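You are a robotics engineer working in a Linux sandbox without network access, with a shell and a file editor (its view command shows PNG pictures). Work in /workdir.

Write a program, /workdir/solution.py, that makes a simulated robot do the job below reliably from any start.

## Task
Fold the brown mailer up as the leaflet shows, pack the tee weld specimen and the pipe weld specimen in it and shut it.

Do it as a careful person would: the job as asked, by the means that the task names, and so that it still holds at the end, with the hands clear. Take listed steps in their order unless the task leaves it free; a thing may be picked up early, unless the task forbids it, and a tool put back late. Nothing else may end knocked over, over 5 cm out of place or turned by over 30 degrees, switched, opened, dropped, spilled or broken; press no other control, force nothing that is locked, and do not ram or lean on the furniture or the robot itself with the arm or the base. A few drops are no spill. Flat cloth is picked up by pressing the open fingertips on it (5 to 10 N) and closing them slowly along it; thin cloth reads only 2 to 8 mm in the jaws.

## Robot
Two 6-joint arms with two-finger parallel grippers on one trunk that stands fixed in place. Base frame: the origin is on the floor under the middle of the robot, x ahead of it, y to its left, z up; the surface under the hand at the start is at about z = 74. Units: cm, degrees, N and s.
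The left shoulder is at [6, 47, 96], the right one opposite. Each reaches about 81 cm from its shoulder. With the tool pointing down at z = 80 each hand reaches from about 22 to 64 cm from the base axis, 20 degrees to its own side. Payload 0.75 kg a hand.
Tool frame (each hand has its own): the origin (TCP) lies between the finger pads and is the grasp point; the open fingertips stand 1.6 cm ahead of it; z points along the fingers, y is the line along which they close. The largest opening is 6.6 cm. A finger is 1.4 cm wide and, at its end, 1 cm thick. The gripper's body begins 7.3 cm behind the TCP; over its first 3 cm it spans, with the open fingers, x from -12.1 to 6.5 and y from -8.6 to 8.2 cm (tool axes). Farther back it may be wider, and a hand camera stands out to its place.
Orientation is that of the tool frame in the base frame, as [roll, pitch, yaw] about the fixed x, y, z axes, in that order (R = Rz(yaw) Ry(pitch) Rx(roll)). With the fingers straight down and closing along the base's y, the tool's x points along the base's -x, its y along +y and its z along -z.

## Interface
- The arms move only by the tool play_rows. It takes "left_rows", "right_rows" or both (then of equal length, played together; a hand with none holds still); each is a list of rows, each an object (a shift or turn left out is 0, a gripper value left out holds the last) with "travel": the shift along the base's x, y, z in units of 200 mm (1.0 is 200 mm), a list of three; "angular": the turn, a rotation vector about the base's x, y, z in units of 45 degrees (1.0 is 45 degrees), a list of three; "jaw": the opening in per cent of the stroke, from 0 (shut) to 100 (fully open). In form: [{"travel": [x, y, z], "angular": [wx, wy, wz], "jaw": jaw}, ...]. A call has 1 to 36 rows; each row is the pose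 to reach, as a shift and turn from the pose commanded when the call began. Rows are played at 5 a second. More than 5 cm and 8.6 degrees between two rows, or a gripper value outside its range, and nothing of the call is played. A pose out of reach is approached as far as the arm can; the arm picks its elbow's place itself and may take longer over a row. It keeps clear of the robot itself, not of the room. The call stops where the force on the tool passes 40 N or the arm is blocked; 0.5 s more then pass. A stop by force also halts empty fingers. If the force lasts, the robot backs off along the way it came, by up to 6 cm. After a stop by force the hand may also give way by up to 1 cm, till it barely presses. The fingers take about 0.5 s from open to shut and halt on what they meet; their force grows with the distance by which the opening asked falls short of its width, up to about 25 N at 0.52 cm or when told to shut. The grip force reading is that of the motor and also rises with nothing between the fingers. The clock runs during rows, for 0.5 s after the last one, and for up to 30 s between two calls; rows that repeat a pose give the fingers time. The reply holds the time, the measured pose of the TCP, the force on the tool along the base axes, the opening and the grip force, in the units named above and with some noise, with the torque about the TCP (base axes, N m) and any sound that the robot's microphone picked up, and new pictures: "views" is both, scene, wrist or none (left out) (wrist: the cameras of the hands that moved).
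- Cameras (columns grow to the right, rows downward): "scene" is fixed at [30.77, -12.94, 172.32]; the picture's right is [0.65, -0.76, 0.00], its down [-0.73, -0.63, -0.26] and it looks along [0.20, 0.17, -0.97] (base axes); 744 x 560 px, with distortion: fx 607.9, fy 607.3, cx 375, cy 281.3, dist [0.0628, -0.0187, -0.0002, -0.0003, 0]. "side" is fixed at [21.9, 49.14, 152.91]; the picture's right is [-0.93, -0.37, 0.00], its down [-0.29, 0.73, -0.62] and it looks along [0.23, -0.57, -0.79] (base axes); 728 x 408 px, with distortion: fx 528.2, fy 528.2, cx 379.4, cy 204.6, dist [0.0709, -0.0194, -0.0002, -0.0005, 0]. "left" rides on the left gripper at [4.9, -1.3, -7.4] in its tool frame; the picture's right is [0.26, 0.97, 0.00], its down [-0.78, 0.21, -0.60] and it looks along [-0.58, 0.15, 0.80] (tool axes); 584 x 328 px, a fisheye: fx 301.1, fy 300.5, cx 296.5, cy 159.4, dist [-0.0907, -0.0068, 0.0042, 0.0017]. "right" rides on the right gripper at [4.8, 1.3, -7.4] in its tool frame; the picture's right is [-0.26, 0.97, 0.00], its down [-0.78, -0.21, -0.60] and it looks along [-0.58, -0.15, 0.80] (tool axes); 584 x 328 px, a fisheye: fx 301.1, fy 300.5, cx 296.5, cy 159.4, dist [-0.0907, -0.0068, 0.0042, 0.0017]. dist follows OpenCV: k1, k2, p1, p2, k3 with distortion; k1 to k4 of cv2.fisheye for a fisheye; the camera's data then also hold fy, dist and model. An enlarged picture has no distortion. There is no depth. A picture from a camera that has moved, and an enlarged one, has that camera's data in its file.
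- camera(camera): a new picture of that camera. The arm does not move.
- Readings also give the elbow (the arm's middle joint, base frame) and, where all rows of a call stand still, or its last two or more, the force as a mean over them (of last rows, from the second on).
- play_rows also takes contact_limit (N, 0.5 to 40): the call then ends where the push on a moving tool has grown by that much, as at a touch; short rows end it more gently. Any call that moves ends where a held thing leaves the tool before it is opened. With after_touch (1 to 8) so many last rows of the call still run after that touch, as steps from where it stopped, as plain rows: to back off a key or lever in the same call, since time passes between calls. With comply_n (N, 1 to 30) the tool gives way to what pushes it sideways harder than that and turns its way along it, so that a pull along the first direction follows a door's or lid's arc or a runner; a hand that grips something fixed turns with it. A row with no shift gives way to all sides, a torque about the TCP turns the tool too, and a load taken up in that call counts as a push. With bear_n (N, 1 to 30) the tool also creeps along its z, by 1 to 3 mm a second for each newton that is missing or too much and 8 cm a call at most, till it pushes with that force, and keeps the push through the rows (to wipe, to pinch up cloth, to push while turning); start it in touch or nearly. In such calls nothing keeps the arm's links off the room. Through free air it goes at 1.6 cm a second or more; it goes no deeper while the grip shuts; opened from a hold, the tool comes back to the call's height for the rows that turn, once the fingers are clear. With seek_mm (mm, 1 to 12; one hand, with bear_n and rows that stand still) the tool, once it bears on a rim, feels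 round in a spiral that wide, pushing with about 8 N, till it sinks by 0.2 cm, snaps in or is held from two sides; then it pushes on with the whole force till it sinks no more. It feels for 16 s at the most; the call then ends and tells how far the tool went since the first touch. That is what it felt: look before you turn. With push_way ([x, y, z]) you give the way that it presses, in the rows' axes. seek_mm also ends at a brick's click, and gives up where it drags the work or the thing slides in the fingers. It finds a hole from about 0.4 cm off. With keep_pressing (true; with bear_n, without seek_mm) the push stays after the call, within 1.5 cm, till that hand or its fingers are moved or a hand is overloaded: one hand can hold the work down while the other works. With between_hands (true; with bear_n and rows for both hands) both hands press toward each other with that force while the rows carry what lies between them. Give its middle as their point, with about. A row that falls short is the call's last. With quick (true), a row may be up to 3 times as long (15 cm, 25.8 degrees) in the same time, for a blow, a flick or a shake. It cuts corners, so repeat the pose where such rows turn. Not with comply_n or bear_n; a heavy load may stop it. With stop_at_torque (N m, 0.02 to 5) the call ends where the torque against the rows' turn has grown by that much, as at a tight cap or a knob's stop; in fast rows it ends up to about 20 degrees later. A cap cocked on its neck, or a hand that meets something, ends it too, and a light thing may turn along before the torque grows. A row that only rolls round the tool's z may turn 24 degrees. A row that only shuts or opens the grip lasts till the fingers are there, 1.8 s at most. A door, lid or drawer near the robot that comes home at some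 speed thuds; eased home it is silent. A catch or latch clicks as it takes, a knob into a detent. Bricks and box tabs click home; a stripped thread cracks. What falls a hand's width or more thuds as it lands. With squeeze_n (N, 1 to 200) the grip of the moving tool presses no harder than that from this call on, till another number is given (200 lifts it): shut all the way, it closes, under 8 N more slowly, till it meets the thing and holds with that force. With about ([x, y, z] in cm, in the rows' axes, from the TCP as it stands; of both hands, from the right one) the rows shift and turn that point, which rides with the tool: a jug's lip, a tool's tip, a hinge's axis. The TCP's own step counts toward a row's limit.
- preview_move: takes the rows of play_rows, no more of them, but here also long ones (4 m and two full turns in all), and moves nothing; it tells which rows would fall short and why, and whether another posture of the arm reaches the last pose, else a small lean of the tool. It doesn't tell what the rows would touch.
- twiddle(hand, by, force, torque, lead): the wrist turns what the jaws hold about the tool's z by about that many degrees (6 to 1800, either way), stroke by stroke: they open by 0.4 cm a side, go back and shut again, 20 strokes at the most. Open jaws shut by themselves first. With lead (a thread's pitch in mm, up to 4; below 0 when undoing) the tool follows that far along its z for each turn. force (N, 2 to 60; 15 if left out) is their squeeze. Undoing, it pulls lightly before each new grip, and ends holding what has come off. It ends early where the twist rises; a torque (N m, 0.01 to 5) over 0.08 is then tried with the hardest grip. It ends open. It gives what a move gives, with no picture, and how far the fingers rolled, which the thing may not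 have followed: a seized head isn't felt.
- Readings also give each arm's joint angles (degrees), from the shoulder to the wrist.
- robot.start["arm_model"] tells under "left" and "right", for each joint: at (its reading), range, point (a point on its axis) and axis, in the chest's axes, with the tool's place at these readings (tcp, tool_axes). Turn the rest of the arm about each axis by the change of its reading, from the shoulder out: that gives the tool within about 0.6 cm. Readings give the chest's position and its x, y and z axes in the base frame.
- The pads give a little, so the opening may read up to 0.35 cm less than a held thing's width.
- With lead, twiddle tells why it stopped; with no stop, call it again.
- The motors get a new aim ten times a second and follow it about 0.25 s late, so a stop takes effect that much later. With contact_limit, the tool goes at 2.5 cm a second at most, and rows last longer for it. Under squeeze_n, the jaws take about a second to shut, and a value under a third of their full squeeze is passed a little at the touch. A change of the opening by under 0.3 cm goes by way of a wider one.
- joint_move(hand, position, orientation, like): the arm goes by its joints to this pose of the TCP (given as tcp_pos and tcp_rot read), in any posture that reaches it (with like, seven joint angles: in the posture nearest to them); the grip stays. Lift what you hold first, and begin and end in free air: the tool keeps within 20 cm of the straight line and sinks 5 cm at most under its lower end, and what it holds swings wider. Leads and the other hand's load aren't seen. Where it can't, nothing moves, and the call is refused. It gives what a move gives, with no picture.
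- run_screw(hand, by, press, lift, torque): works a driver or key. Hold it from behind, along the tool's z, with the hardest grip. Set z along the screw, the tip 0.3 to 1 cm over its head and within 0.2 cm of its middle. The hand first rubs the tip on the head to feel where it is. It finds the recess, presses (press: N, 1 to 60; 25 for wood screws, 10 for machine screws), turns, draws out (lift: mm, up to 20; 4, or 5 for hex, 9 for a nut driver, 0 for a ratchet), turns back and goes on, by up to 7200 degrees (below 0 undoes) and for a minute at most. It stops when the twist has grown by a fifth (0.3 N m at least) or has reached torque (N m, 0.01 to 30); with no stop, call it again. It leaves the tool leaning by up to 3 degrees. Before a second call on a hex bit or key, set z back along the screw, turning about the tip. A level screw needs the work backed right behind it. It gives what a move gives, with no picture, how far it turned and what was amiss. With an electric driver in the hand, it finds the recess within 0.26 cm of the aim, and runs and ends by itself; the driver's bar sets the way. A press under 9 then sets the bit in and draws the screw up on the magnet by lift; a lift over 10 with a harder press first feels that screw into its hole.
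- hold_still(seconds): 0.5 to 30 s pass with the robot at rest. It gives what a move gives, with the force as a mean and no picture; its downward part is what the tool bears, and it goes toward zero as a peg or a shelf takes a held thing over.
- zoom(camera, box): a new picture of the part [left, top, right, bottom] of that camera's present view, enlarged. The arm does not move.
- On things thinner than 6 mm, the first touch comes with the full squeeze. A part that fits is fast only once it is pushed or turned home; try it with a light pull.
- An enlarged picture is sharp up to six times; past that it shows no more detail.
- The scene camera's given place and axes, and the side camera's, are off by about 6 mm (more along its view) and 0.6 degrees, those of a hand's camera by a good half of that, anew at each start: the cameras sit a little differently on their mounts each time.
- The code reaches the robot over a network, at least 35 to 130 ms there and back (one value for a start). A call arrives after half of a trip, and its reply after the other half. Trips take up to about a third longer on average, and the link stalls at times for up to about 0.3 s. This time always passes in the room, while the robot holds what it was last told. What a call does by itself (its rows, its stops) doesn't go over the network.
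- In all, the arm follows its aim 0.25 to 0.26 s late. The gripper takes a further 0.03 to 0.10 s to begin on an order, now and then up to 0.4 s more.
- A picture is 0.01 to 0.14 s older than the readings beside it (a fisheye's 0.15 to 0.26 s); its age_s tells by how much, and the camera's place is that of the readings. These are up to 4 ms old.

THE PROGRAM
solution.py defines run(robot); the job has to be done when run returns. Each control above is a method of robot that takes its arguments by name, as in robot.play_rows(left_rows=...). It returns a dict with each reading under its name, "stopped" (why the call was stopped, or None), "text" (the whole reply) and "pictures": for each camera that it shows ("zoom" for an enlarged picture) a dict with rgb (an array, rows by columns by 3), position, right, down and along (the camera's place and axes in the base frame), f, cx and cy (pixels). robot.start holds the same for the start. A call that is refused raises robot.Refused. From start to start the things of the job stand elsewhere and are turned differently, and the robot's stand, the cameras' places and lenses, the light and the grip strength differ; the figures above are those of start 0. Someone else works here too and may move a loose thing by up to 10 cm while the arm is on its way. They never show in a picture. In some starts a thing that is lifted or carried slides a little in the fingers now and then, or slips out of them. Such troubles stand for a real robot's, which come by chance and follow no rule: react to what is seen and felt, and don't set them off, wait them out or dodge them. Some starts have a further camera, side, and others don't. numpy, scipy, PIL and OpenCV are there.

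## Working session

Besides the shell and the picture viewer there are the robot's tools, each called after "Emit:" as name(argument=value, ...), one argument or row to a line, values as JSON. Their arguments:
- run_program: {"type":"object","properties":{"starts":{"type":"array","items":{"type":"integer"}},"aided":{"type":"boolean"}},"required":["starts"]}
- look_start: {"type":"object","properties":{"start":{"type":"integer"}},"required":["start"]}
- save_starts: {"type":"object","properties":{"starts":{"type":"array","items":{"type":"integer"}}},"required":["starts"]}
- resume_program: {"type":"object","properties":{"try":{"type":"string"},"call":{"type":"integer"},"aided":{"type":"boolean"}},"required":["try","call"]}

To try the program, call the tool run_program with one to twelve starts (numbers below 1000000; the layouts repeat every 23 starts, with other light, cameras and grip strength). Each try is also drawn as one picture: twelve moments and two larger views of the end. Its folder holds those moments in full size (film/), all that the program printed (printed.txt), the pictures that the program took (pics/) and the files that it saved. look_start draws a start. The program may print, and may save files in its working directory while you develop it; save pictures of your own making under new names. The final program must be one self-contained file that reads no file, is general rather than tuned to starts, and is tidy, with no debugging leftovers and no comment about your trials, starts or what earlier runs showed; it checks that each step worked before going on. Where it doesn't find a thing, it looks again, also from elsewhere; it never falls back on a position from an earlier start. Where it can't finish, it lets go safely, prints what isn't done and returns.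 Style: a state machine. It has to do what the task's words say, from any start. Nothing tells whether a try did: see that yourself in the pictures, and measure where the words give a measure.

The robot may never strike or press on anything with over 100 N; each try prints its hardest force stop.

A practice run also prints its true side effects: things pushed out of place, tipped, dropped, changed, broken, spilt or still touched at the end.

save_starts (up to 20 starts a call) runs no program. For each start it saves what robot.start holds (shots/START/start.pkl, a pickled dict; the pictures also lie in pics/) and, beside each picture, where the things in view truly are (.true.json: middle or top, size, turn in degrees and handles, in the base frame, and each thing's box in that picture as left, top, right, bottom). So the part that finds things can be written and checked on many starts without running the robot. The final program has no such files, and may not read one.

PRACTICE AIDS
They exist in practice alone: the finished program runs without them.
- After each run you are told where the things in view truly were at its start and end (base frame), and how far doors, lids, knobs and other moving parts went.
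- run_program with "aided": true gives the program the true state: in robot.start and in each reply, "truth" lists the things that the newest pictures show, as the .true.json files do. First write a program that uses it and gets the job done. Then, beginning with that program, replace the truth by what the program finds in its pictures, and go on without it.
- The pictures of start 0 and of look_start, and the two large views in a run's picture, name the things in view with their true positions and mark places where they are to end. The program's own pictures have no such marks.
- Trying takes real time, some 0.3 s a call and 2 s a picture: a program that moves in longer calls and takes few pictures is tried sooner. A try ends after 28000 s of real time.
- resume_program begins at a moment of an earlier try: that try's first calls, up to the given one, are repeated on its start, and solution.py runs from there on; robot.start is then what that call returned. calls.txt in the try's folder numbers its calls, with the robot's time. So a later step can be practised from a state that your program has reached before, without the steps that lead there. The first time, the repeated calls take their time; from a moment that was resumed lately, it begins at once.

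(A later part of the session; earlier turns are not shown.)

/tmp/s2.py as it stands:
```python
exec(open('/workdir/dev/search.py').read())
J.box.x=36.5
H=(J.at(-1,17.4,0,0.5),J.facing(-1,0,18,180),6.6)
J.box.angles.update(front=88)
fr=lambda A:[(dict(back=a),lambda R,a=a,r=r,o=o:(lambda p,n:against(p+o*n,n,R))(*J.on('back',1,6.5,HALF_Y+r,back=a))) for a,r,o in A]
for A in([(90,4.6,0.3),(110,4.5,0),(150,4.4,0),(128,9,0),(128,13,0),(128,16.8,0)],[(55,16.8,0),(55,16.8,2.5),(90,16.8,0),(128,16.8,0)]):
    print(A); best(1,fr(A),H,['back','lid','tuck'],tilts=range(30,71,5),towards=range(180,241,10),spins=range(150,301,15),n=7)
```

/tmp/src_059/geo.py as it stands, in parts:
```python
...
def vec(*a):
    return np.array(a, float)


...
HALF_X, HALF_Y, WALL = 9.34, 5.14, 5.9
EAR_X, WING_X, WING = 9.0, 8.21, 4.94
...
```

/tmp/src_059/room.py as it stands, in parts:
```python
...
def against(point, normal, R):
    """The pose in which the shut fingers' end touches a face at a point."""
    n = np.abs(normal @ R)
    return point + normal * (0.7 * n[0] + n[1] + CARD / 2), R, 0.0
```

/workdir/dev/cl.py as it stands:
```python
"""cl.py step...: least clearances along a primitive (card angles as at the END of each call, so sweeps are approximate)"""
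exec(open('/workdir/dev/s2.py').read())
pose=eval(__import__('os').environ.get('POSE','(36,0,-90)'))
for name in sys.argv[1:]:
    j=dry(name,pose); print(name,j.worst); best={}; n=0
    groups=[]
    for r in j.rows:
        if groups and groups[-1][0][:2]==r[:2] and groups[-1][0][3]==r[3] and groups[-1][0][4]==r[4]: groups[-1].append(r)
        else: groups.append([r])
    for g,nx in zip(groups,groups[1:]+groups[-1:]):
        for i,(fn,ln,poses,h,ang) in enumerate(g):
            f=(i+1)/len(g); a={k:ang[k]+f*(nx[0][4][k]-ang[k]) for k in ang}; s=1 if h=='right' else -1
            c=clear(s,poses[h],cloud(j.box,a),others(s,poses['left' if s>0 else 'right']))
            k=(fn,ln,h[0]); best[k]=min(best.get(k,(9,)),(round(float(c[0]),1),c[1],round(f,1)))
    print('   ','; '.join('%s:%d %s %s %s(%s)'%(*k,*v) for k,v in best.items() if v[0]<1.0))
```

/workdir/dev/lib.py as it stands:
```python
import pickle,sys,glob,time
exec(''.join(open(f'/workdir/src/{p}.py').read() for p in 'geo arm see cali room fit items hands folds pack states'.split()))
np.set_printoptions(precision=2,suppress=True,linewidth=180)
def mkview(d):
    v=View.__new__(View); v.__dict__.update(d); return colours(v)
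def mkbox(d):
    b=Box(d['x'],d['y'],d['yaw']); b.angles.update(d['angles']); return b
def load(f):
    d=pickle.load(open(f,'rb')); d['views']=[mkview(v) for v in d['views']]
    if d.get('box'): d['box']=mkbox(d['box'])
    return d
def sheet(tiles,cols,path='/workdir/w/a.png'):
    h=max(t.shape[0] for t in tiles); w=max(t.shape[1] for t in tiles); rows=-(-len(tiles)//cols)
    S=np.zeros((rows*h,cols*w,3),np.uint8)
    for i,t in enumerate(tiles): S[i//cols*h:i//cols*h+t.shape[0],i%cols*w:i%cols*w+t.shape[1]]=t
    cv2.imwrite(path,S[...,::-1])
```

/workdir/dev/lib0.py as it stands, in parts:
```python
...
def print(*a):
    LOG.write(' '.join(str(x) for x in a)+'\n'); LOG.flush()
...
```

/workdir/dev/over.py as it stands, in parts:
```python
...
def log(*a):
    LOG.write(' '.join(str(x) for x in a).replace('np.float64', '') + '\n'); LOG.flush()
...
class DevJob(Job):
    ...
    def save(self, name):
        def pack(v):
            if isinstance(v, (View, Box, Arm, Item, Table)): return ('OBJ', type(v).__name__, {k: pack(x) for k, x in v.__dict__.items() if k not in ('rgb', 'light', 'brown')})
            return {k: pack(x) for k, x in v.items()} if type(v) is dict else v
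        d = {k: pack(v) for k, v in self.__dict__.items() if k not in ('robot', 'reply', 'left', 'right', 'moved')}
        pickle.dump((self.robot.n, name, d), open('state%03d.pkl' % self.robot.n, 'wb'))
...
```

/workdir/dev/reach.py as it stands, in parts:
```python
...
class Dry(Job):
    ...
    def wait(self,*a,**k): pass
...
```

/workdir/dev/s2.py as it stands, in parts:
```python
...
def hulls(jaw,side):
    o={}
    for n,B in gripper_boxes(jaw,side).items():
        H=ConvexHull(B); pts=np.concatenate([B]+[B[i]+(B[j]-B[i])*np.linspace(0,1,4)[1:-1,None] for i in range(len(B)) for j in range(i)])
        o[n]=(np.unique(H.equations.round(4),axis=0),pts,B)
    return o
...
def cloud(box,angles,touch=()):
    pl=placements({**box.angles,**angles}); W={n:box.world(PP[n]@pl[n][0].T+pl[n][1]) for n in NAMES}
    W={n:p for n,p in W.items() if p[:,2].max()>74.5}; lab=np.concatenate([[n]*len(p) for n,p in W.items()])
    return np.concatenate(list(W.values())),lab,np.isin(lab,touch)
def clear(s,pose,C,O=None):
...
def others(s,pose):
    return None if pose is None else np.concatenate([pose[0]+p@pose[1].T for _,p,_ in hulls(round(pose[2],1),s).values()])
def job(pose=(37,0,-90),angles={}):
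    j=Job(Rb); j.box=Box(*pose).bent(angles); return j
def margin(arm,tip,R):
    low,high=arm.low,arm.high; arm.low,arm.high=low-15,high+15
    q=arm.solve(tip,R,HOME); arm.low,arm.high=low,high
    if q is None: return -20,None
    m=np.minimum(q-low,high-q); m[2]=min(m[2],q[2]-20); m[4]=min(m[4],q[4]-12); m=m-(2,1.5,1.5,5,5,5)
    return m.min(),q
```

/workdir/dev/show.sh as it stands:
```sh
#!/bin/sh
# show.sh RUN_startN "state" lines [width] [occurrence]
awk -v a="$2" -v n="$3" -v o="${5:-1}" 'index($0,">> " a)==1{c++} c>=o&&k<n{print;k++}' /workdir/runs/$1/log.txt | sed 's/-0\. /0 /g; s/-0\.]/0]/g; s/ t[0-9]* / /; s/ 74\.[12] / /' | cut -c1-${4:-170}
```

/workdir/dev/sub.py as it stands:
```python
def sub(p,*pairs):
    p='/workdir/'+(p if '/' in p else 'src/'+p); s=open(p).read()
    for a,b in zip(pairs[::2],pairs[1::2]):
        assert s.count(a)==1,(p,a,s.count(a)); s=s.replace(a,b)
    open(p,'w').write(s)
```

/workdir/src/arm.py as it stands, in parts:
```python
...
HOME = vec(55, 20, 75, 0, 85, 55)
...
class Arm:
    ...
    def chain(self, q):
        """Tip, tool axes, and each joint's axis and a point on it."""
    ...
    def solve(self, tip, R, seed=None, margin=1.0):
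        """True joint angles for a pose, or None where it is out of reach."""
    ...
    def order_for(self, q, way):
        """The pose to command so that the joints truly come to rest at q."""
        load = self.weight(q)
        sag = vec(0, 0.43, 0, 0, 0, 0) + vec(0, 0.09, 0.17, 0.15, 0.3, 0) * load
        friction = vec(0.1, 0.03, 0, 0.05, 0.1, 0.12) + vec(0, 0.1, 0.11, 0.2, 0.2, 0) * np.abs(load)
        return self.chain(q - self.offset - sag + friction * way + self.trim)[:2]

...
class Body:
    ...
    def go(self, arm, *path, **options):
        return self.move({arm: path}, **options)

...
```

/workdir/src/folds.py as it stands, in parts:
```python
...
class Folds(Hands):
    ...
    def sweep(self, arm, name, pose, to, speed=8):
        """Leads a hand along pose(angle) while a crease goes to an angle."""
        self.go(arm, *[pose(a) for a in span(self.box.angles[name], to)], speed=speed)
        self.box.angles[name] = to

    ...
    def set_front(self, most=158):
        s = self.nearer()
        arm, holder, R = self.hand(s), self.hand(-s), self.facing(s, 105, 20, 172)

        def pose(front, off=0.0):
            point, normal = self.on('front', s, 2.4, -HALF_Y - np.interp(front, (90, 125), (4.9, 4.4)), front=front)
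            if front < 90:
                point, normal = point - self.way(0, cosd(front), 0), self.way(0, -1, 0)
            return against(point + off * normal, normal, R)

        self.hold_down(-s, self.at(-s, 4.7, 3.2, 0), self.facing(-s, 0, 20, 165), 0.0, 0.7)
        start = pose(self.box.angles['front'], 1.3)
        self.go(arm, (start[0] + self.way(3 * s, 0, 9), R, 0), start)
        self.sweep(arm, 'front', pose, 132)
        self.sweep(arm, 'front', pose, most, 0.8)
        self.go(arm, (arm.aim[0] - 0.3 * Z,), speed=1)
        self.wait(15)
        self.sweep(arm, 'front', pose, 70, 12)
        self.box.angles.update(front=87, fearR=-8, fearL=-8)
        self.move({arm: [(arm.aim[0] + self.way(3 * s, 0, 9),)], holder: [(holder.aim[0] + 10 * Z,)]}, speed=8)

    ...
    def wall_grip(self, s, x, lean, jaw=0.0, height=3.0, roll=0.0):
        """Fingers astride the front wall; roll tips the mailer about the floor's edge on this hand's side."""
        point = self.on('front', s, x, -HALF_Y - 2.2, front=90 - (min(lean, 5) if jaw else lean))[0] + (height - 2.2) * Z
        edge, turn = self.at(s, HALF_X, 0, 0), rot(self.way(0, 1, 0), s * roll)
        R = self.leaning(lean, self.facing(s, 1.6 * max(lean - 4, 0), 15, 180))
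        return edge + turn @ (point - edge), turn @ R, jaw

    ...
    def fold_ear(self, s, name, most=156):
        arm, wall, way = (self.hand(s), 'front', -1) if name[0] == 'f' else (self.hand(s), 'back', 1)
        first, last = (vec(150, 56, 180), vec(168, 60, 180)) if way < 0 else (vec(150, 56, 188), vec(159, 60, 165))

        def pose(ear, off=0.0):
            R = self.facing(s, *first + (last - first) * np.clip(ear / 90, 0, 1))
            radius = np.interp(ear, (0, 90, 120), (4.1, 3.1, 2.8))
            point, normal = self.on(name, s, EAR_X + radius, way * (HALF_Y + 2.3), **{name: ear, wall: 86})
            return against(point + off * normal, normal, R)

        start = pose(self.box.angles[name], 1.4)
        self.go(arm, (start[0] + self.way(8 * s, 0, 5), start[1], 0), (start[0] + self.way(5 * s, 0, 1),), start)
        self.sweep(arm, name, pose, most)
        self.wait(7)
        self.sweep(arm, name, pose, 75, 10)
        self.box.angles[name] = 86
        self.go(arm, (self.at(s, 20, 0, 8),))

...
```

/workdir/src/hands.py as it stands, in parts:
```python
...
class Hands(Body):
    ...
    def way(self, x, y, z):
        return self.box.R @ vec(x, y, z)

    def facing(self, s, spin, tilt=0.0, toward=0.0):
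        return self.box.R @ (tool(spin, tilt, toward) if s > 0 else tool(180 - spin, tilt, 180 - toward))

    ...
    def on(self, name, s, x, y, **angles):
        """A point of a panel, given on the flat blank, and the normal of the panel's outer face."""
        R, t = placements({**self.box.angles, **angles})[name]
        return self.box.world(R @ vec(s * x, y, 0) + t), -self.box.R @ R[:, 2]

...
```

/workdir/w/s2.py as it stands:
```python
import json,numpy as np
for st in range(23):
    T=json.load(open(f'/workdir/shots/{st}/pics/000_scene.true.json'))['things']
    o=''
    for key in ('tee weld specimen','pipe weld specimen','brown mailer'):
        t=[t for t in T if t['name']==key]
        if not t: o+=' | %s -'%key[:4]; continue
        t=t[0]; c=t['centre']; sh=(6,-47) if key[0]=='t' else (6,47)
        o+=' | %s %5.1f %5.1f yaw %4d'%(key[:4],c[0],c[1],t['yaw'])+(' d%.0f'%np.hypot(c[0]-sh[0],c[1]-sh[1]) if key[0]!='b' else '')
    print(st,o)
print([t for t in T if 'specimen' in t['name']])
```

```bash
cd /workdir; python3 dev/cl.py set_front earsR earsL; cat dev/grip.py; cat dev/reach.py
```

```text
set_front (np.float64(25.8864800327992), 'hold_down:1433 l j2=43')
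    set_front:1454 r 0.9 fis/trunk(1.0); set_front:1455 r 0.6 tip/front(1.0); set_front:1456 r 0.6 tip/front(0.1); set_front:1457 r 0.4 tip/front(1.0); set_front:1459 r 0.8 tip/front(0.1)
earsR (np.float64(13.487751097666973), 'fold_ear:1531 r j6=-157')
    hold_wall:1498 l 0.1 roo/front(1.0); hold_wall:1499 l 0.1 roo/front(0.5); fold_ear:1531 r 0.6 bul/wingR(1.0); fold_ear:1533 r 0.6 tip/bearR(0.3)
earsL (np.float64(13.503142403738735), 'fold_ear:1531 l j6=-156')
    hold_wall:1498 r 0.1 roo/front(1.0); hold_wall:1499 r 0.1 roo/front(0.5); fold_ear:1531 l 0.6 tip/bearL(0.7); fold_ear:1533 l 0.6 tip/bearL(0.3)
def gripper_boxes(jaw, side):
    """tool frame, origin at the tip: list of 8-corner hexahedra"""
    def hexa(z0, x0, y0, z1, x1=None, y1=None):
        x1 = x1 or x0; y1 = y1 or y0
        return np.array([(x, y, z) for z, xs, ys in ((z0, x0, y0), (z1, x1, y1)) for x in xs for y in ys], float)
    out = {}
    for s in (1, -1):
        out['tip%+d' % s] = hexa(0, (-.7, .7), (s * jaw / 2, s * (jaw / 2 + 1.0)), -3.2, (-.9, .9), (s * jaw / 2, s * (jaw / 2 + 1.2)))
        out['root%+d' % s] = hexa(-3.2, (-.9, .9), (s * jaw / 2, s * (jaw / 2 + 1.2)), -8.9, (-2.8, 2.8), (s * jaw / 2, s * (jaw / 2 + 3.2)))
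    out['rail'] = np.array([(x, y, z) for z in (-8.9, -11.5) for x, y in ((2.3, 8.6), (3.6, 2.5), (3.6, -2.5), (2.3, -8.6), (-2.3, 8.6), (-3.6, 2.5), (-3.6, -2.5), (-2.3, -8.6))])
    out['fish'] = hexa(-8.9, (3, 6.5), (-1.3 * side - 1.3, -1.3 * side + 1.3), -11.5)
    out['bulky'] = hexa(-8.9, (-12.1, -6), (-2.4, 2.4), -15)
    out['motor'] = hexa(-11.5, (-3.3, 3.3), (-3.3, 3.3), -22)
    return out
"""reach.py [step...]: joint margins of each primitive over box poses (no robot)."""
exec(open('/workdir/dev/lib.py').read())
st=pickle.load(open('/workdir/shots/14/start.pkl','rb'))
class Rb:
    start=st
    class Refused(Exception): pass
class Dry(Job):
    def follow(self,stops,hold=0,**k):
        f=sys._getframe(1)
        while f.f_code.co_name in('move','go','sweep','travel','rise','press','<dictcomp>'): f=f.f_back
        for arm,row in stops.items():
            for tip,R,jaw,q in row:
                m=np.minimum(q-LOW,HIGH-q); m[2]=min(m[2],q[2]-20); m=m-(2,1.5,1.5,5,5,5); j=m.argmin()
                if m[j]<self.worst[0]: self.worst=(m[j],'%s:%d %s j%d=%.0f'%(f.f_code.co_name,f.f_lineno,arm.name[0],j+1,q[j]))
                self.rows.append((f.f_code.co_name,f.f_lineno,{a.name:((tip,R,jaw) if a is arm else (*a.aim,a.jaw)) for a in self.arms.values()},arm.name,dict(self.box.angles)))
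            arm.aim,arm.jaw,arm.aim_q=row[-1][:2],row[-1][2],row[-1][3]; arm.q=arm.aim_q; arm.read=arm.aim; arm.gap=arm.jaw
    def settle(self,*a,**k): pass
    def wait(self,*a,**k): pass
    def creep(self,arm,shift,rows): self.go(arm,(arm.aim[0]+shift,),speed=2)
    def look_inside(self,arm): pass
    def check_grip(self,*a): pass
A0=dict(back=40,wingR=4); A1=dict(A0,front=60); A2=dict(A0,front=85); A3=dict(A2,back=85); A4=dict(A3,fearR=88,bearR=88); A5=dict(A4,fearL=88,bearL=88); A6=dict(A5,outerL=38)
A7=dict(A6,outerR=90,topR=90,innerR=90); A8=dict(A7,outerL=90,topL=90,innerL=90); A9=dict(A8,wingR=92,wingL=92); A10=dict(A9,tuck=46)
STEPS=dict(retip=(dict(A0,front=77,floor=30),lambda j:j.level_floor()),reback=(A3,lambda j:j.set_back()),refront=(A2,lambda j:j.set_front()),repress=(A7,lambda j:j.lock_side(1)),repressL=(A8,lambda j:j.lock_side(-1)),raise_front=(A0,lambda j:j.raise_front(j.box)),set_front=(A1,lambda j:j.set_front()),set_back=(A2,lambda j:j.set_back()),earsR=(A3,lambda j:j.fold_ears(1)),earsL=(A4,lambda j:j.fold_ears(-1)),
 startL=(A5,lambda j:j.start_side(-1)),lockR=(A6,lambda j:j.lock_side(1)),relockR=(dict(A6,outerR=52,topR=50,innerR=50),lambda j:j.lock_side(1)),lockL=(A7,lambda j:j.lock_side(-1)),wingR=(A8,lambda j:j.fold_wing(1)),wingL=(dict(A8,wingR=92),lambda j:j.fold_wing(-1)),
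 tuck=(A9,lambda j:j.fold_tuck()),shut=(A10,lambda j:j.shut_lid()),slide=(A3,lambda j:j.slide(Box(37,0,-90))))
def dry(name,pose):
    global LOW,HIGH
    j=Dry(Rb); LOW,HIGH=j.left.low.copy(),j.left.high.copy()
    for a in j.arms.values(): a.low=a.low-12; a.high=a.high+12
    j.box=Box(*pose).bent(STEPS[name][0]); j.worst=(99,''); j.rows=[]
    for s in (1,-1):
        a=j.hand(s); t,R,jaw=j.look_pose(s); a.q=a.aim_q=a.solve(t,R,HOME); a.aim=a.read=(t,R)
    try: STEPS[name][1](j)
    except Trouble as e: j.worst=(-20,str(e)[-40:])
    return j
if __name__=='__main__':
  poses=eval(os.environ.get('POSES','[(37,0,-90),(39,3,-90),(39,-3,-90),(35,3,-96),(35,-3,-84),(38,0,-96),(38,0,-84)]')) if (os:=__import__('os')) else 0
  for name in sys.argv[1:] or STEPS:
    r=[dry(name,p).worst for p in poses]; print('%-11s'%name,' '.join('%4.0f'%w[0] for w in r),'|',min(r)[1],'|',r[0][1])
```

```bash
cd /workdir; grep -ri "hardest" runs/065_start96/*.txt runs/065_start100/*.txt runs/065_start93/*.txt | head; cat runs/065_start96/printed.txt | head; for r in runs/059*; do echo $r; grep -h -A4 "^!! #.*force on the tool" $r/log.txt | grep -E "^!! #|box\(" | cut -c1-200; done | head -60
```

```text
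runs/059_start60
!! #198 stopped in row 14 (left hand): the force on the tool passed its limit at 40 N (the reading []
  set_front.sweep #199 t351 r[1.8 -2. 3.3] e[0. 0. 0.] g0.0 | box(36.2 0.8 74.1 -90 0) fearR=-6 front=138 fearL=-6
  withdraw #201 t356 r[4.4 -2.5 12.9] e[-0.1 -0.1 0.] g2.0 | box(40.5 0.0 76.5 -85 26) fearR=-1 front=78 back=38 fearL=-1
runs/059_start62
runs/059_start63
!! #183 stopped in row 14 (left hand): the force on the tool passed its limit at 40 N (the reading []
  set_front.sweep #184 t334 r[1.8 -2.1 3.4] e[-0. -0. 0.] g0.0 | box(36.2 0.2 74.1 -90 0) fearR=-3 fearL=-3 front=136
  withdraw #186 t339 r[4.5 -2.4 12.8] e[-0.1 0. -0.] g2.0 | box(39.9 -0.7 75.7 -84 18) fearR=-1 back=38 fearL=-1 front=77
runs/059_start65
runs/059_start66
!! #167 stopped in row 14 (left hand): the force on the tool passed its limit at 40 N (the reading []
  set_front.sweep #168 t309 r[1.9 -1.8 3.5] e[-0. -0. 0.1] g0.0 | box(36.8 -0.1 74.1 -90 0) fearR=-5 front=138 fearL=-5
  withdraw #170 t315 r[4.7 -2. 12.9] e[-0. 0.1 0.] g2.1 | box(40.8 -1.2 75.3 -84 13) fearR=-1 front=78 fearL=-1
!! #328 stopped in row 18 (left hand): the force on the tool passed its limit at 40 N (the reading []
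  roll_side #329 t754 l[-7.2 -0.7 6.3] e[-0.1 0.1 -0.] g3.9 | box(35.7 -0.5 74.2 -92 0) fearL=98 outerL=91 topL=81 innerL=8 bearL=94
!! #347 stopped in row 14 (left hand): the force on the tool passed its limit at 40 N (the reading []
  roll_side #348 t800 l[-6.9 -1.2 6.6] e[-0. 0.1 0.1] g4.8 | box(36.1 -0.7 74.1 -92 0) outerL=90 topL=76 innerL=7 bearL=92
runs/059_start67
runs/059_start71
runs/059_start72
runs/059_start74
!! #227 stopped in row 14 (left hand): the force on the tool passed its limit at 40 N (the reading []
  set_front.sweep #228 t421 r[1.8 -1.9 3.6] e[-0. 0. 0.1] g0.0 | box(37.1 0.3 74.1 -90 0) fearL=-3 back=39 front=136 fearR=-3
  withdraw #230 t426 r[4.5 -2.4 12.9] e[-0.1 -0. -0.1] g2.0 | box(41.3 -0.4 76.5 -83 26) front=75
runs/059_start78
!! #190 stopped in row 14 (left hand): the force on the tool passed its limit at 40 N (the reading []
  set_front.sweep #191 t340 r[1.9 -1.9 3.4] e[-0. -0. 0.1] g0.0 | box(36.8 -0.3 74.1 -91 0) fearR=-2 fearL=-2 front=135
  withdraw #193 t346 r[4.4 -2.2 12.9] e[-0.2 0. 0.] g2.0 | box(40.9 -1.1 76.4 -86 25) front=75 back=38
```

```bash
cd /workdir; grep -n -B6 -A3 "meet the robot" runs/065_start99/log.txt | cut -c1-260 | head -60; grep -c "meet the robot" runs/06*/log.txt runs/059*/log.txt | grep -v ":0"
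```

```text
(no output)
```

```bash
cd /workdir; dev/show.sh 065_start99 "folding the right ears" 16 220 1; grep -h "^!! #" runs/06*/log.txt runs/059*/log.txt | sed 's/#[0-9]* //; s/row [0-9]*/row/' | cut -c1-110 | sort | uniq -c | sort -rn | head -20
```

```text
>> folding the right ears #263 t513
  hold_wall #264 l[2.6 -5.4 7.6] e[0. -0.1 -0.1] g4.0 |
  hold_wall #266 l[2.5 -5.3 3.] e[-0.1 0. -0.1] g0.6 |
  hold_wall #267 l[2.6 -5.3 3.] e[0 0. -0.2] g0.3 | front=86
!! #268 None ['right hand out of reach, approached as far as the arm can: row 12 (row 12: the arm would m']
  fold_ear #270 r[18.3 -8.9 4.2] e[0. -0.1 0] g0.0 |
!! trouble: a pose was out of reach @ ['fold_ears', 'fold_ear']
  withdraw #271 r[24.9 -8.6 10.7] e[0 0.2 0] g1.9 |
  withdraw #272 l[0.7 -5.8 12.7] e[0.1 0 -0.1] g2.2 |
  look.travel #273 r[22. -3.6 19.2] e[-0.1 0.1 0.2] g6.6 l[-21.7 -5.1 19.1] e[0.1 0.2 0.1] g6.4 |
LOOK #277 q[0.57] (35.6 -0.2 -92) fearR=-12 bearR=-17 | err
!! not reached: folding the right ears
>> folding the right ears #277 t547
  hold_wall #278 l[2.7 -5.1 7.8] e[0.1 0.2 0.2] g4.1 |
  hold_wall #281 l[2.5 -5.5 3.] e[-0.1 -0.2 -0.1] g0.6 |
  hold_wall #282 l[2.5 -5.4 3.1] e[-0.1 -0.1 -0.1] g0.2 | back=87
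     30 !! stopped in row (right hand): the held thing left the tool; the commanded pose is now the []
     16 !! stopped in row (left hand): the held thing left the tool; the commanded pose is now the  []
      9 !! stopped in row (left hand): the force on the tool passed its limit at 40 N (the reading []
      4 !! None ['right hand out of reach, approached as far as the arm can: row (row 12: the arm would m']
      2 !! stopped in row (right hand): the force on the tool passed its limit at 40 N (the reading []
      2 !! stopped (right hand): the held thing left the tool; the commanded pose is now the measured []
      2 !! None ['right hand out of reach, approached as far as the arm can: row (row 13: the arm would m']
      1 !! stopped (left hand): the held thing left the tool; the commanded pose is now the measured  []
      1 !! None ['right hand out of reach, approached as far as the arm can: row (row 14: the arm would m']
```

```bash
cd /workdir; grep -l "the arm would m" runs/0[56]*/log.txt; cat > /tmp/b1.py <<'E'
exec(open('/workdir/dev/s2.py').read())
import glob,re
def unpack(v):
    if isinstance(v, tuple) and len(v) == 3 and isinstance(v[0], str) and v[0] == 'OBJ':
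        o = object.__new__(globals()[v[1]]); o.__dict__ = unpack(v[2]); return o
    return {k: unpack(x) for k, x in v.items()} if type(v) is dict else v
for run in sorted(glob.glob('/workdir/runs/065*')+glob.glob('/workdir/runs/059*')):
    L=open(run+'/log.txt').read()
    for m in re.finditer(r'>> folding the (right|left) ears #(\d+)',L):
        n=int(m.group(2)); s=1 if m.group(1)=='right' else -1
        seg=L[m.end():].split('>>')[0]
        d=unpack(pickle.load(open(run+'/state%03d.pkl'%n,'rb'))[2]); j=job(); j.box=d['box']; arm=d['arms'][m.group(1)]
        name='fearR' if s>0 else 'fearL'
        if j.box.angles[name]>70: continue
        R=j.facing(s,150,56,180); p,nm=j.on(name,s,EAR_X+4.1,-(HALF_Y+2.3),front=86); t=against(p+1.4*nm,nm,R)[0]+j.way(5*s,0,1)
        q=arm.solve(t,R,HOME); po,Ro=arm.order_for(q,arm.way)
        W={k:po+B@Ro.T for k,(E,pts,B) in hulls(0.,-s).items()}
        w=W['rail']; k=w[:,0].argmin()
        ch=arm.chain(q-arm.offset)[3]
        print(run[-11:],n,m.group(1)[0],'MEET' if 'would m' in seg else '    ',po.round(1),'rail',w[k].round(1),'bulky',W['bulky'][W['bulky'][:,0].argmin()].round(1),'q',(q-arm.offset).round(0))
E
python3 /tmp/b1.py | sed 's/  */ /g'
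```

```text
runs/056_start24/log.txt
runs/056_start35/log.txt
runs/056_start38/log.txt
runs/057_start53/log.txt
runs/059_start65/log.txt
runs/065_start107/log.txt
runs/065_start99/log.txt
059_start62 238 r [ 27.1 -17.5 78. ] rail [ 18.2 -26. 85.7] bulky [ 27.3 -26.4 91.7] q [ 29. 29. 144. 115. 52. -146.]
059_start62 258 l [28.2 17.4 77.7] rail [19.3 25.2 86.1] bulky [28.8 26.2 91.5] q [ 29. 30. 142. 115. 51. -140.]
059_start65 216 r MEET [ 26. -17. 77.4] rail [ 16.3 -23.9 85.7] bulky [ 25.6 -25.6 91.3] q [ 35. 29. 148. 131. 52. -147.]
059_start65 231 r MEET [ 26.4 -16.9 77.5] rail [ 16.8 -23.9 85.8] bulky [ 26. -25.6 91.3] q [ 35. 29. 147. 129. 52. -147.]
059_start65 244 r [ 26.7 -17. 77.5] rail [ 17. -24. 85.8] bulky [ 26.3 -25.6 91.3] q [ 34. 29. 147. 128. 51. -146.]
059_start65 266 l [31.2 18.5 78.1] rail [22.4 26.2 86.8] bulky [32.1 27.4 91.8] q [ 24. 30. 138. 106. 51. -132.]
059_start66 217 r [ 25.7 -17.4 77.9] rail [ 17.3 -23.8 84.6] bulky [ 26.7 -21.2 88.1] q [ 30. 30. 144. 114. 53. -143.]
059_start66 240 l [27.6 17.6 78. ] rail [19. 24.2 84.5] bulky [28.3 21.6 88.2] q [ 27. 30. 142. 110. 53. -142.]
059_start67 224 r [ 29.5 -17.5 78.3] rail [ 20.1 -24.9 86.6] bulky [ 29.6 -26.8 91.8] q [ 28. 30. 142. 118. 52. -139.]
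059_start67 246 l [28.4 17. 78.4] rail [19.8 23.6 84.8] bulky [29.1 21.2 88.6] q [ 27. 31. 140. 110. 54. -140.]
059_start71 221 r [ 27.3 -17.3 77.8] rail [ 18.7 -23.8 84.3] bulky [ 27.9 -20.8 88.2] q [ 29. 29. 141. 110. 50. -142.]
059_start71 241 l [31. 18. 78.6] rail [21.2 25.5 86.4] bulky [30.5 27.4 91.9] q [ 26. 30. 141. 117. 54. -141.]
059_start72 216 r [ 27.1 -15. 78.3] rail [ 17.9 -23.7 85.5] bulky [ 26.8 -24.2 91.8] q [ 34. 30. 142. 121. 52. -148.]
059_start72 239 l [27.6 19.6 77.4] rail [19.4 26. 84.5] bulky [28.8 23.2 87.7] q [ 23. 30. 142. 103. 52. -138.]
65_start100 376 r [ 27.9 -22.1 77.6] rail [ 18.3 -29.9 85.4] bulky [ 27.4 -30.9 91.4] q [ 19. 29. 148. 112. 54. -150.]
65_start100 397 l [27.5 13. 78.2] rail [19.1 19.7 84.7] bulky [28.4 16.9 88.4] q [ 36. 31. 136. 114. 50. -137.]
65_start102 240 r [ 28. -17.2 78. ] rail [ 19.3 -25.2 86.5] bulky [ 28.9 -26.1 91.7] q [ 29. 30. 142. 113. 51. -138.]
65_start102 260 l [25.9 17.3 77.5] rail [17.7 24.5 83.8] bulky [26.6 20.9 87.8] q [ 29. 30. 142. 108. 52. -144.]
65_start103 245 r [ 27.5 -17. 77.7] rail [ 19.1 -23.6 84.2] bulky [ 28.2 -20.6 88. ] q [ 29. 30. 140. 109. 51. -140.]
65_start103 266 l [29. 17.7 78. ] rail [19.8 25.5 86.2] bulky [29.2 26.7 91.7] q [ 28. 30. 142. 115. 52. -140.]
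65_start104 219 r [ 28.2 -16.9 78.6] rail [ 19.3 -24.9 86.9] bulky [ 28.9 -26.3 92. ] q [ 29. 30. 142. 116. 53. -138.]
65_start104 240 l [27. 16.4 79.1] rail [18.5 23.3 85.4] bulky [27.9 20.9 89.1] q [ 29. 30. 142. 112. 56. -141.]
65_start105 207 r [ 25.7 -16.7 78.3] rail [ 17.1 -23.3 84.6] bulky [ 26.3 -20.7 88.5] q [ 31. 29. 144. 116. 54. -145.]
65_start105 228 l [30.3 17.9 78.2] rail [21. 25.7 86.2] bulky [30.3 26.9 91.8] q [ 26. 30. 140. 113. 52. -140.]
65_start107 218 r MEET [ 25.6 -16.8 78.1] rail [ 16.6 -24.8 86.2] bulky [ 26. -25.8 91.7] q [ 33. 29. 146. 122. 53. -145.]
65_start107 245 r [ 28.3 -18.1 78.3] rail [ 19.6 -24.4 84.9] bulky [ 29. -22. 88.5] q [ 26. 30. 141. 109. 52. -140.]
65_start107 265 l [29.6 17.5 78.3] rail [20.3 25.3 86.2] bulky [29.6 26.6 91.9] q [ 27. 30. 141. 115. 52. -141.]
65_start110 257 r [ 28.1 -16.6 78.5] rail [ 19.2 -24.8 86.7] bulky [ 28.8 -26.1 91.8] q [ 29. 30. 142. 116. 54. -139.]
65_start110 278 l [27.7 16.9 78.2] rail [18.6 25.4 85.7] bulky [27.7 25.9 91.8] q [ 30. 30. 143. 116. 53. -146.]
65_start114 224 r [ 26. -16.5 78.8] rail [ 17.2 -25.1 86.4] bulky [ 26.5 -26.1 92. ] q [ 31. 29. 145. 119. 55. -145.]
65_start114 244 l [27.2 17.3 77.4] rail [19.1 23.7 84.7] bulky [28.6 20.8 87.7] q [ 28. 30. 140. 106. 51. -135.]
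065_start92 225 r [ 27.4 -17. 78.3] rail [ 18.8 -25.3 86.6] bulky [ 28.4 -26.2 91.8] q [ 29. 30. 142. 113. 53. -139.]
065_start92 247 l [28. 17.5 77.9] rail [19. 25.6 85.9] bulky [28.4 26.5 91.5] q [ 28. 30. 143. 115. 52. -142.]
065_start93 263 r [ 27.6 -11.4 77.8] rail [ 19.6 -18.6 84.2] bulky [ 28.4 -14.9 88.2] q [ 38. 32. 132. 109. 47. -134.]
065_start93 285 l [28.5 24.3 78.4] rail [18. 31.1 85.8] bulky [26.7 33.4 91.9] q [ 15. 28. 153. 117. 57. -155.]
065_start96 258 r [ 27.2 -16.9 78.9] rail [ 17.7 -24.4 86.9] bulky [ 27. -26.5 92.1] q [ 32. 29. 146. 126. 55. -144.]
065_start96 280 l [30.3 17.8 78.5] rail [21.3 26.2 86.2] bulky [30.6 27. 91.9] q [ 25. 30. 139. 109. 53. -139.]
065_start99 263 r MEET [ 24.7 -16.9 77. ] rail [ 16.3 -23.2 83.9] bulky [ 25.5 -20.3 87.5] q [ 33. 30. 145. 116. 51. -145.]
065_start99 277 r MEET [ 24.9 -16.9 77.1] rail [ 16.5 -23.3 83.9] bulky [ 25.7 -20.3 87.5] q [ 33. 30. 144. 116. 51. -144.]
065_start99 292 r MEET [ 24.8 -17. 77.1] rail [ 16.4 -23.3 83.9] bulky [ 25.6 -20.4 87.5] q [ 33. 30. 145. 116. 51. -144.]
065_start99 306 r MEET [ 25.1 -17. 77. ] rail [ 16.7 -23.4 83.9] bulky [ 25.9 -20.4 87.5] q [ 32. 30. 144. 115. 51. -144.]
```

```bash
cd /workdir; cat > /tmp/b2.py <<'E'
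exec(open('/workdir/dev/s2.py').read())
import itertools
res=[]
for first in itertools.product((135,150,165,180),(48,56,62),(180,190,200,210)):
    first=vec(*first); last=vec(168,60,180); worst=(9,''); mx=99; jm=99
    for pose in ((36,0,-90),(36,-5,-90),(36,5,-90)):
        j=job(pose,dict(front=86,back=86,wingR=4,bearR=-15,fearL=-15,bearL=-15)); s=1; O=others(s,j.wall_grip(-1,-2.6,4))
        for ear,off,ex in ((-18,1.2,(8,0,5)),(-18,1.2,(5,0,1)),(-18,1.2,(0,0,0)),(0,0,(0,0,0)),(30,0,(0,0,0)),(60,0,(0,0,0))):
            R=j.facing(s,*first+(last-first)*np.clip(ear/90,0,1)); r=np.interp(ear,(0,90,120),(4.1,3.1,2.8))
            p,n=j.on('fearR',s,EAR_X+r,-(HALF_Y+2.3),fearR=ear); t=against(p+off*n,n,R)[0]+j.way(*ex)
            jm=min(jm,margin(j.right,t,R)[0])
            if pose[1]==0:
                worst=min(worst,clear(s,(t,R,0.),cloud(j.box,dict(fearR=ear),['fearR']),O))
                mx=min(mx,min((t+B@R.T)[:,0].min() for E,pts,B in hulls(0.,-s).values()))
    res.append((mx,first,worst,jm))
for mx,f,w,jm in sorted(res,key=lambda r:-r[0]):
    if jm>0 and w[0]>0.2: print(f,'minx %.1f'%mx,'%.1f %s'%w,'jm %.0f'%jm)
E
python3 /tmp/b2.py; grep -n "def tool" -A6 src/geo.py
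```

```text
[180.  62. 210.] minx 23.4 0.8 rai/table jm 23
[165.  56. 210.] minx 23.1 0.8 rai/table jm 26
[180.  56. 210.] minx 23.0 1.6 roo/fearR jm 26
[180.  48. 210.] minx 22.4 0.7 bul/other jm 29
[165.  48. 210.] minx 22.4 0.4 bul/other jm 29
[150.  56. 200.] minx 21.9 0.5 rai/table jm 28
[165.  62. 200.] minx 21.6 0.4 rai/table jm 26
[180.  62. 200.] minx 21.6 1.0 fis/table jm 23
[150.  48. 200.] minx 21.4 0.8 bul/wingR jm 26
[180.  56. 200.] minx 21.4 1.7 roo/fearR jm 25
[165.  56. 200.] minx 21.3 1.5 rai/table jm 28
[135.  56. 190.] minx 21.1 0.2 rai/table jm 29
[180.  48. 200.] minx 21.0 1.2 bul/other jm 26
[165.  48. 200.] minx 20.9 1.2 bul/other jm 26
[135.  48. 190.] minx 20.9 1.0 bul/wingR jm 21
[150.  56. 190.] minx 20.1 1.1 rai/table jm 29
[180.  62. 190.] minx 20.0 0.7 fis/table jm 7
[180.  56. 190.] minx 19.9 1.8 fis/table jm 12
[150.  48. 190.] minx 19.9 1.8 roo/fearR jm 21
[165.  62. 190.] minx 19.8 1.2 fis/table jm 22
[180.  48. 190.] minx 19.7 1.7 rai/trunk jm 20
[165.  56. 190.] minx 19.7 1.7 rai/trunk jm 25
[165.  48. 190.] minx 19.5 1.5 rai/trunk jm 21
[135.  56. 180.] minx 19.3 0.8 rai/table jm 27
[135.  48. 180.] minx 19.3 1.3 rai/trunk jm 17
[180.  48. 180.] minx 18.6 0.6 rai/trunk jm 4
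[150.  48. 180.] minx 18.5 0.5 rai/trunk jm 17
[150.  56. 180.] minx 18.5 0.5 rai/trunk jm 24
[150.  62. 180.] minx 18.5 0.5 rai/trunk jm 20
[165.  48. 180.] minx 18.3 0.3 rai/trunk jm 17
[165.  56. 180.] minx 18.3 0.3 rai/trunk jm 10
[165.  62. 180.] minx 18.3 0.3 rai/trunk jm 5
```

```bash
cd /workdir; python3 - <<'E'
exec(open('dev/sub.py').read())
sub('folds.py',"(vec(150, 56, 180), vec(168, 60, 180))","(vec(162, 56, 197), vec(168, 60, 180))",
"""        self.sweep(arm, 'front', pose, 132)
        self.sweep(arm, 'front', pose, most, 0.8)
        self.go(arm, (arm.aim[0] - 0.3 * Z,), speed=1)
        self.wait(15)
""","""        self.sweep(arm, 'front', pose, 138)
        self.go(holder, (holder.aim[0] + 1.4 * Z,), speed=3)        # the ears jerk as they pass over the side flaps
        self.sweep(arm, 'front', pose, most, 1.5)
        self.go(arm, (arm.aim[0] - 0.3 * Z,), speed=1)
        self.wait(15)
        self.go(holder, (holder.aim[0] - 1.4 * Z,), speed=2.5)
""")
E
ls runs/065_start96/film | tail -5; grep -h "DONE" runs/065*/log.txt; tail -22 runs/065_start96/log.txt | cut -c1-170
python3 - <<'E'
from PIL import Image
import glob
for s in (96,103):
    im=Image.open('/workdir/runs/065_start%d/film.png'%s); print(im.size)
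E
```

```text
07_565s.png
08_735s.png
09_862s.png
10_1019s.png
11_1168s.png
== DONE t1411 {'lid': 91.5, 'tuck': 88.1, 'front': 89.2, 'back': 91.2}
== DONE t1179 {'lid': 91.3, 'tuck': 88.2, 'front': 89.1, 'back': 91.3}
== DONE t1111 {'lid': 91.3, 'tuck': 88.2, 'front': 86.3, 'back': 91.3}
== DONE t1077 {'lid': 91.4, 'tuck': 88.2, 'front': 89.2, 'back': 91.3}
== DONE t1060 {'lid': 91.5, 'tuck': 88.0, 'front': 89.4, 'back': 91.0}
== DONE t1115 {'lid': 91.5, 'tuck': 88.0, 'front': 89.2, 'back': 91.1}
== DONE t1226 {'lid': 91.7, 'tuck': 87.8, 'front': 89.4, 'back': 90.9}
== DONE t1125 {'lid': 91.4, 'tuck': 88.2, 'front': 89.2, 'back': 91.2}
== DONE t1094 {'lid': 91.5, 'tuck': 88.1, 'front': 89.1, 'back': 91.2}
== DONE t1225 {'lid': 91.6, 'tuck': 88.0, 'front': 89.3, 'back': 91.1}
== DONE t1168 {'lid': 89.6, 'tuck': 90.0, 'front': 89.1, 'back': 91.2}
  shut_lid #521 t1119 r[-3.9 1.2 18.9] e[0.1 0.1 0.3] g0.8 (l F[6. 13. -10.] e[-0. -0.1 -0.2]) | pipe(35.2 2.8 75.1 12 0) lid=6 tuck=56
  shut_lid #522 t1120 r[-3.9 0.9 17.7] e[0.1 0.2 0.5] g3.8 | back=91 lid=9 tuck=72
  shut_lid #523 t1121 r[-3.9 1.2 15.9] e[-0. 0. 0.6] g6.6 | lid=15 tuck=89
  shut_lid #524 t1122 r[-4. 0.5 13.6] e[-0.3 -0.1 0.6] g6.2 | lid=21 tuck=108
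  shut_lid #525 t1124 r[-4. -0.3 11.8] e[-0.5 -0.1 0.8] g4.3 | lid=24 tuck=121
!! #526 stopped in row 2 (right hand): the held thing left the tool; the commanded pose is now the []
  shut_lid #528 t1128 r[-3.9 -1. 10.5] e[-0.3 0. 0.4] g2.9 | box(35.8 -0.5 74.1 -90 0) lid=39 tuck=136
  shut_lid #529 t1129 r[-3.9 -1.3 9.8] e[-0.1 0. 0.3] g3.0 | lid=45
  shut_lid #530 t1131 r[-4. -1.9 8.7] e[-0.2 0.1 0.2] g2.9 | tee(35.6 -3.8 75.1 0 0) pipe(34.9 3.0 75.1 13 0) lid=55 tuck=140
  shut_lid #531 t1133 r[-4. -2.2 7.7] e[-0.2 0.1 0.3] g3.3 | lid=62 tuck=136
  shut_lid #532 t1135 r[-4.1 -2.7 8.1] e[-0.1 0.4 0.6] g3.9 | tuck=120
  shut_lid #533 t1137 r[-4.2 -3.3 8.1] e[-0.2 0.2 0.5] g4.1 | lid=68 tuck=101
  shut_lid #534 t1138 r[-4.2 -4.2 7.7] e[-0.2 0.6 0.7] g6.6 | box(35.3 -0.4 74.1 -88 0) tee(35.2 -3.8 75.1 2 0) pipe(34.4 3.1 75.1 14 0)
  shut_lid #535 t1139 r[-4.2 -4.6 5.9] e[-0.2 0.3 0.3] g6.6 | lid=87 tuck=92
  shut_lid #536 t1140 r[-4.4 -4.5 5.4] e[-0.4 0.3 1.] g6.6 | lid=91 tuck=88
  shut_lid #538 t1159 r[-4.5 -3.8 5.4] e[-0.5 -0.8 0.1] g3.1 | box(36.3 -0.1 74.1 -91 0) tee(36.1 -3.5 75.1 -1 0) pipe(35.5 3.5 75.1 12 0) front=89
  shut_lid #539 t1160 r[-4.1 -3.6 5.4] e[-0.1 0.1 0.3] g4.5 |
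  shut_lid #540 t1161 r[-4. -3.7 6.5] e[0. 0.1 -0.1] g4.6 | lid=90 tuck=90
  shut_lid #541 t1164 r[-4.1 -3.9 14.5] e[-0.1 -0.1 -0.1] g4.6 l[-18.1 7.8 7.1] e[-0.1 -0.2 -0.9] g0.0 |
  look.travel #542 t1167 r[22. -4. 19.1] e[-0. 0.2 0.1] g6.6 l[-21.7 -4.9 18.3] e[0.2 -0.1 -0.7] g6.6 |
LOOK #546 q[0.72] (36.8 0.2 -90) lid=86 tuck=90 | err topR+13 innerR-12 wingL+13
== DONE t1168 {'lid': 89.6, 'tuck': 90.0, 'front': 89.1, 'back': 91.2}
(1280, 1000)
(1280, 1000)
```

```bash
cd /workdir; python3 - <<'E'
from PIL import Image
o=Image.new('RGB',(1280,900))
for i,s in enumerate((96,103)):
    im=Image.open('/workdir/runs/065_start%d/film.png'%s); o.paste(im.crop((0,550,1280,1000)),(0,450*i))
o.save('w/a.png')
E
tail -8 runs/065_start103/log.txt | cut -c1-170
```

```text
  shut_lid #507 t1083 r[-4.2 -4.3 5.2] e[-0.2 0.5 0.8] g6.6 | lid=91 tuck=88
  shut_lid #509 t1102 r[-4.3 -3.8 5.2] e[-0.3 -0.7 -0.1] g3.0 | box(37.0 0.6 74.2 -88 0) tee(36.8 -2.9 75.1 3 0) pipe(36.6 3.8 75.1 -155 0) front=86
  shut_lid #510 t1103 r[-4. -3.7 5.1] e[-0. 0.1 -0.] g4.5 |
  shut_lid #511 t1104 r[-4.1 -3.9 6.5] e[-0.1 -0.1 -0.1] g4.5 |
  shut_lid #512 t1107 r[-3.9 -3.9 14.4] e[0.1 -0.1 -0.2] g4.5 l[-18. 8.1 8.] e[-0. 0.1 -0.] g0.0 |
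  look.travel #513 t1110 r[21.9 -4.8 19.3] e[-0.1 -0. 0.3] g6.6 l[-22. -4.2 19.1] e[0.1 0. 0.1] g6.6 |
LOOK #517 q[0.8] (36.7 0.7 -88) lid=92 tuck=106 | err tuck+18 wingL+12
== DONE t1111 {'lid': 91.3, 'tuck': 88.2, 'front': 86.3, 'back': 91.3}
```

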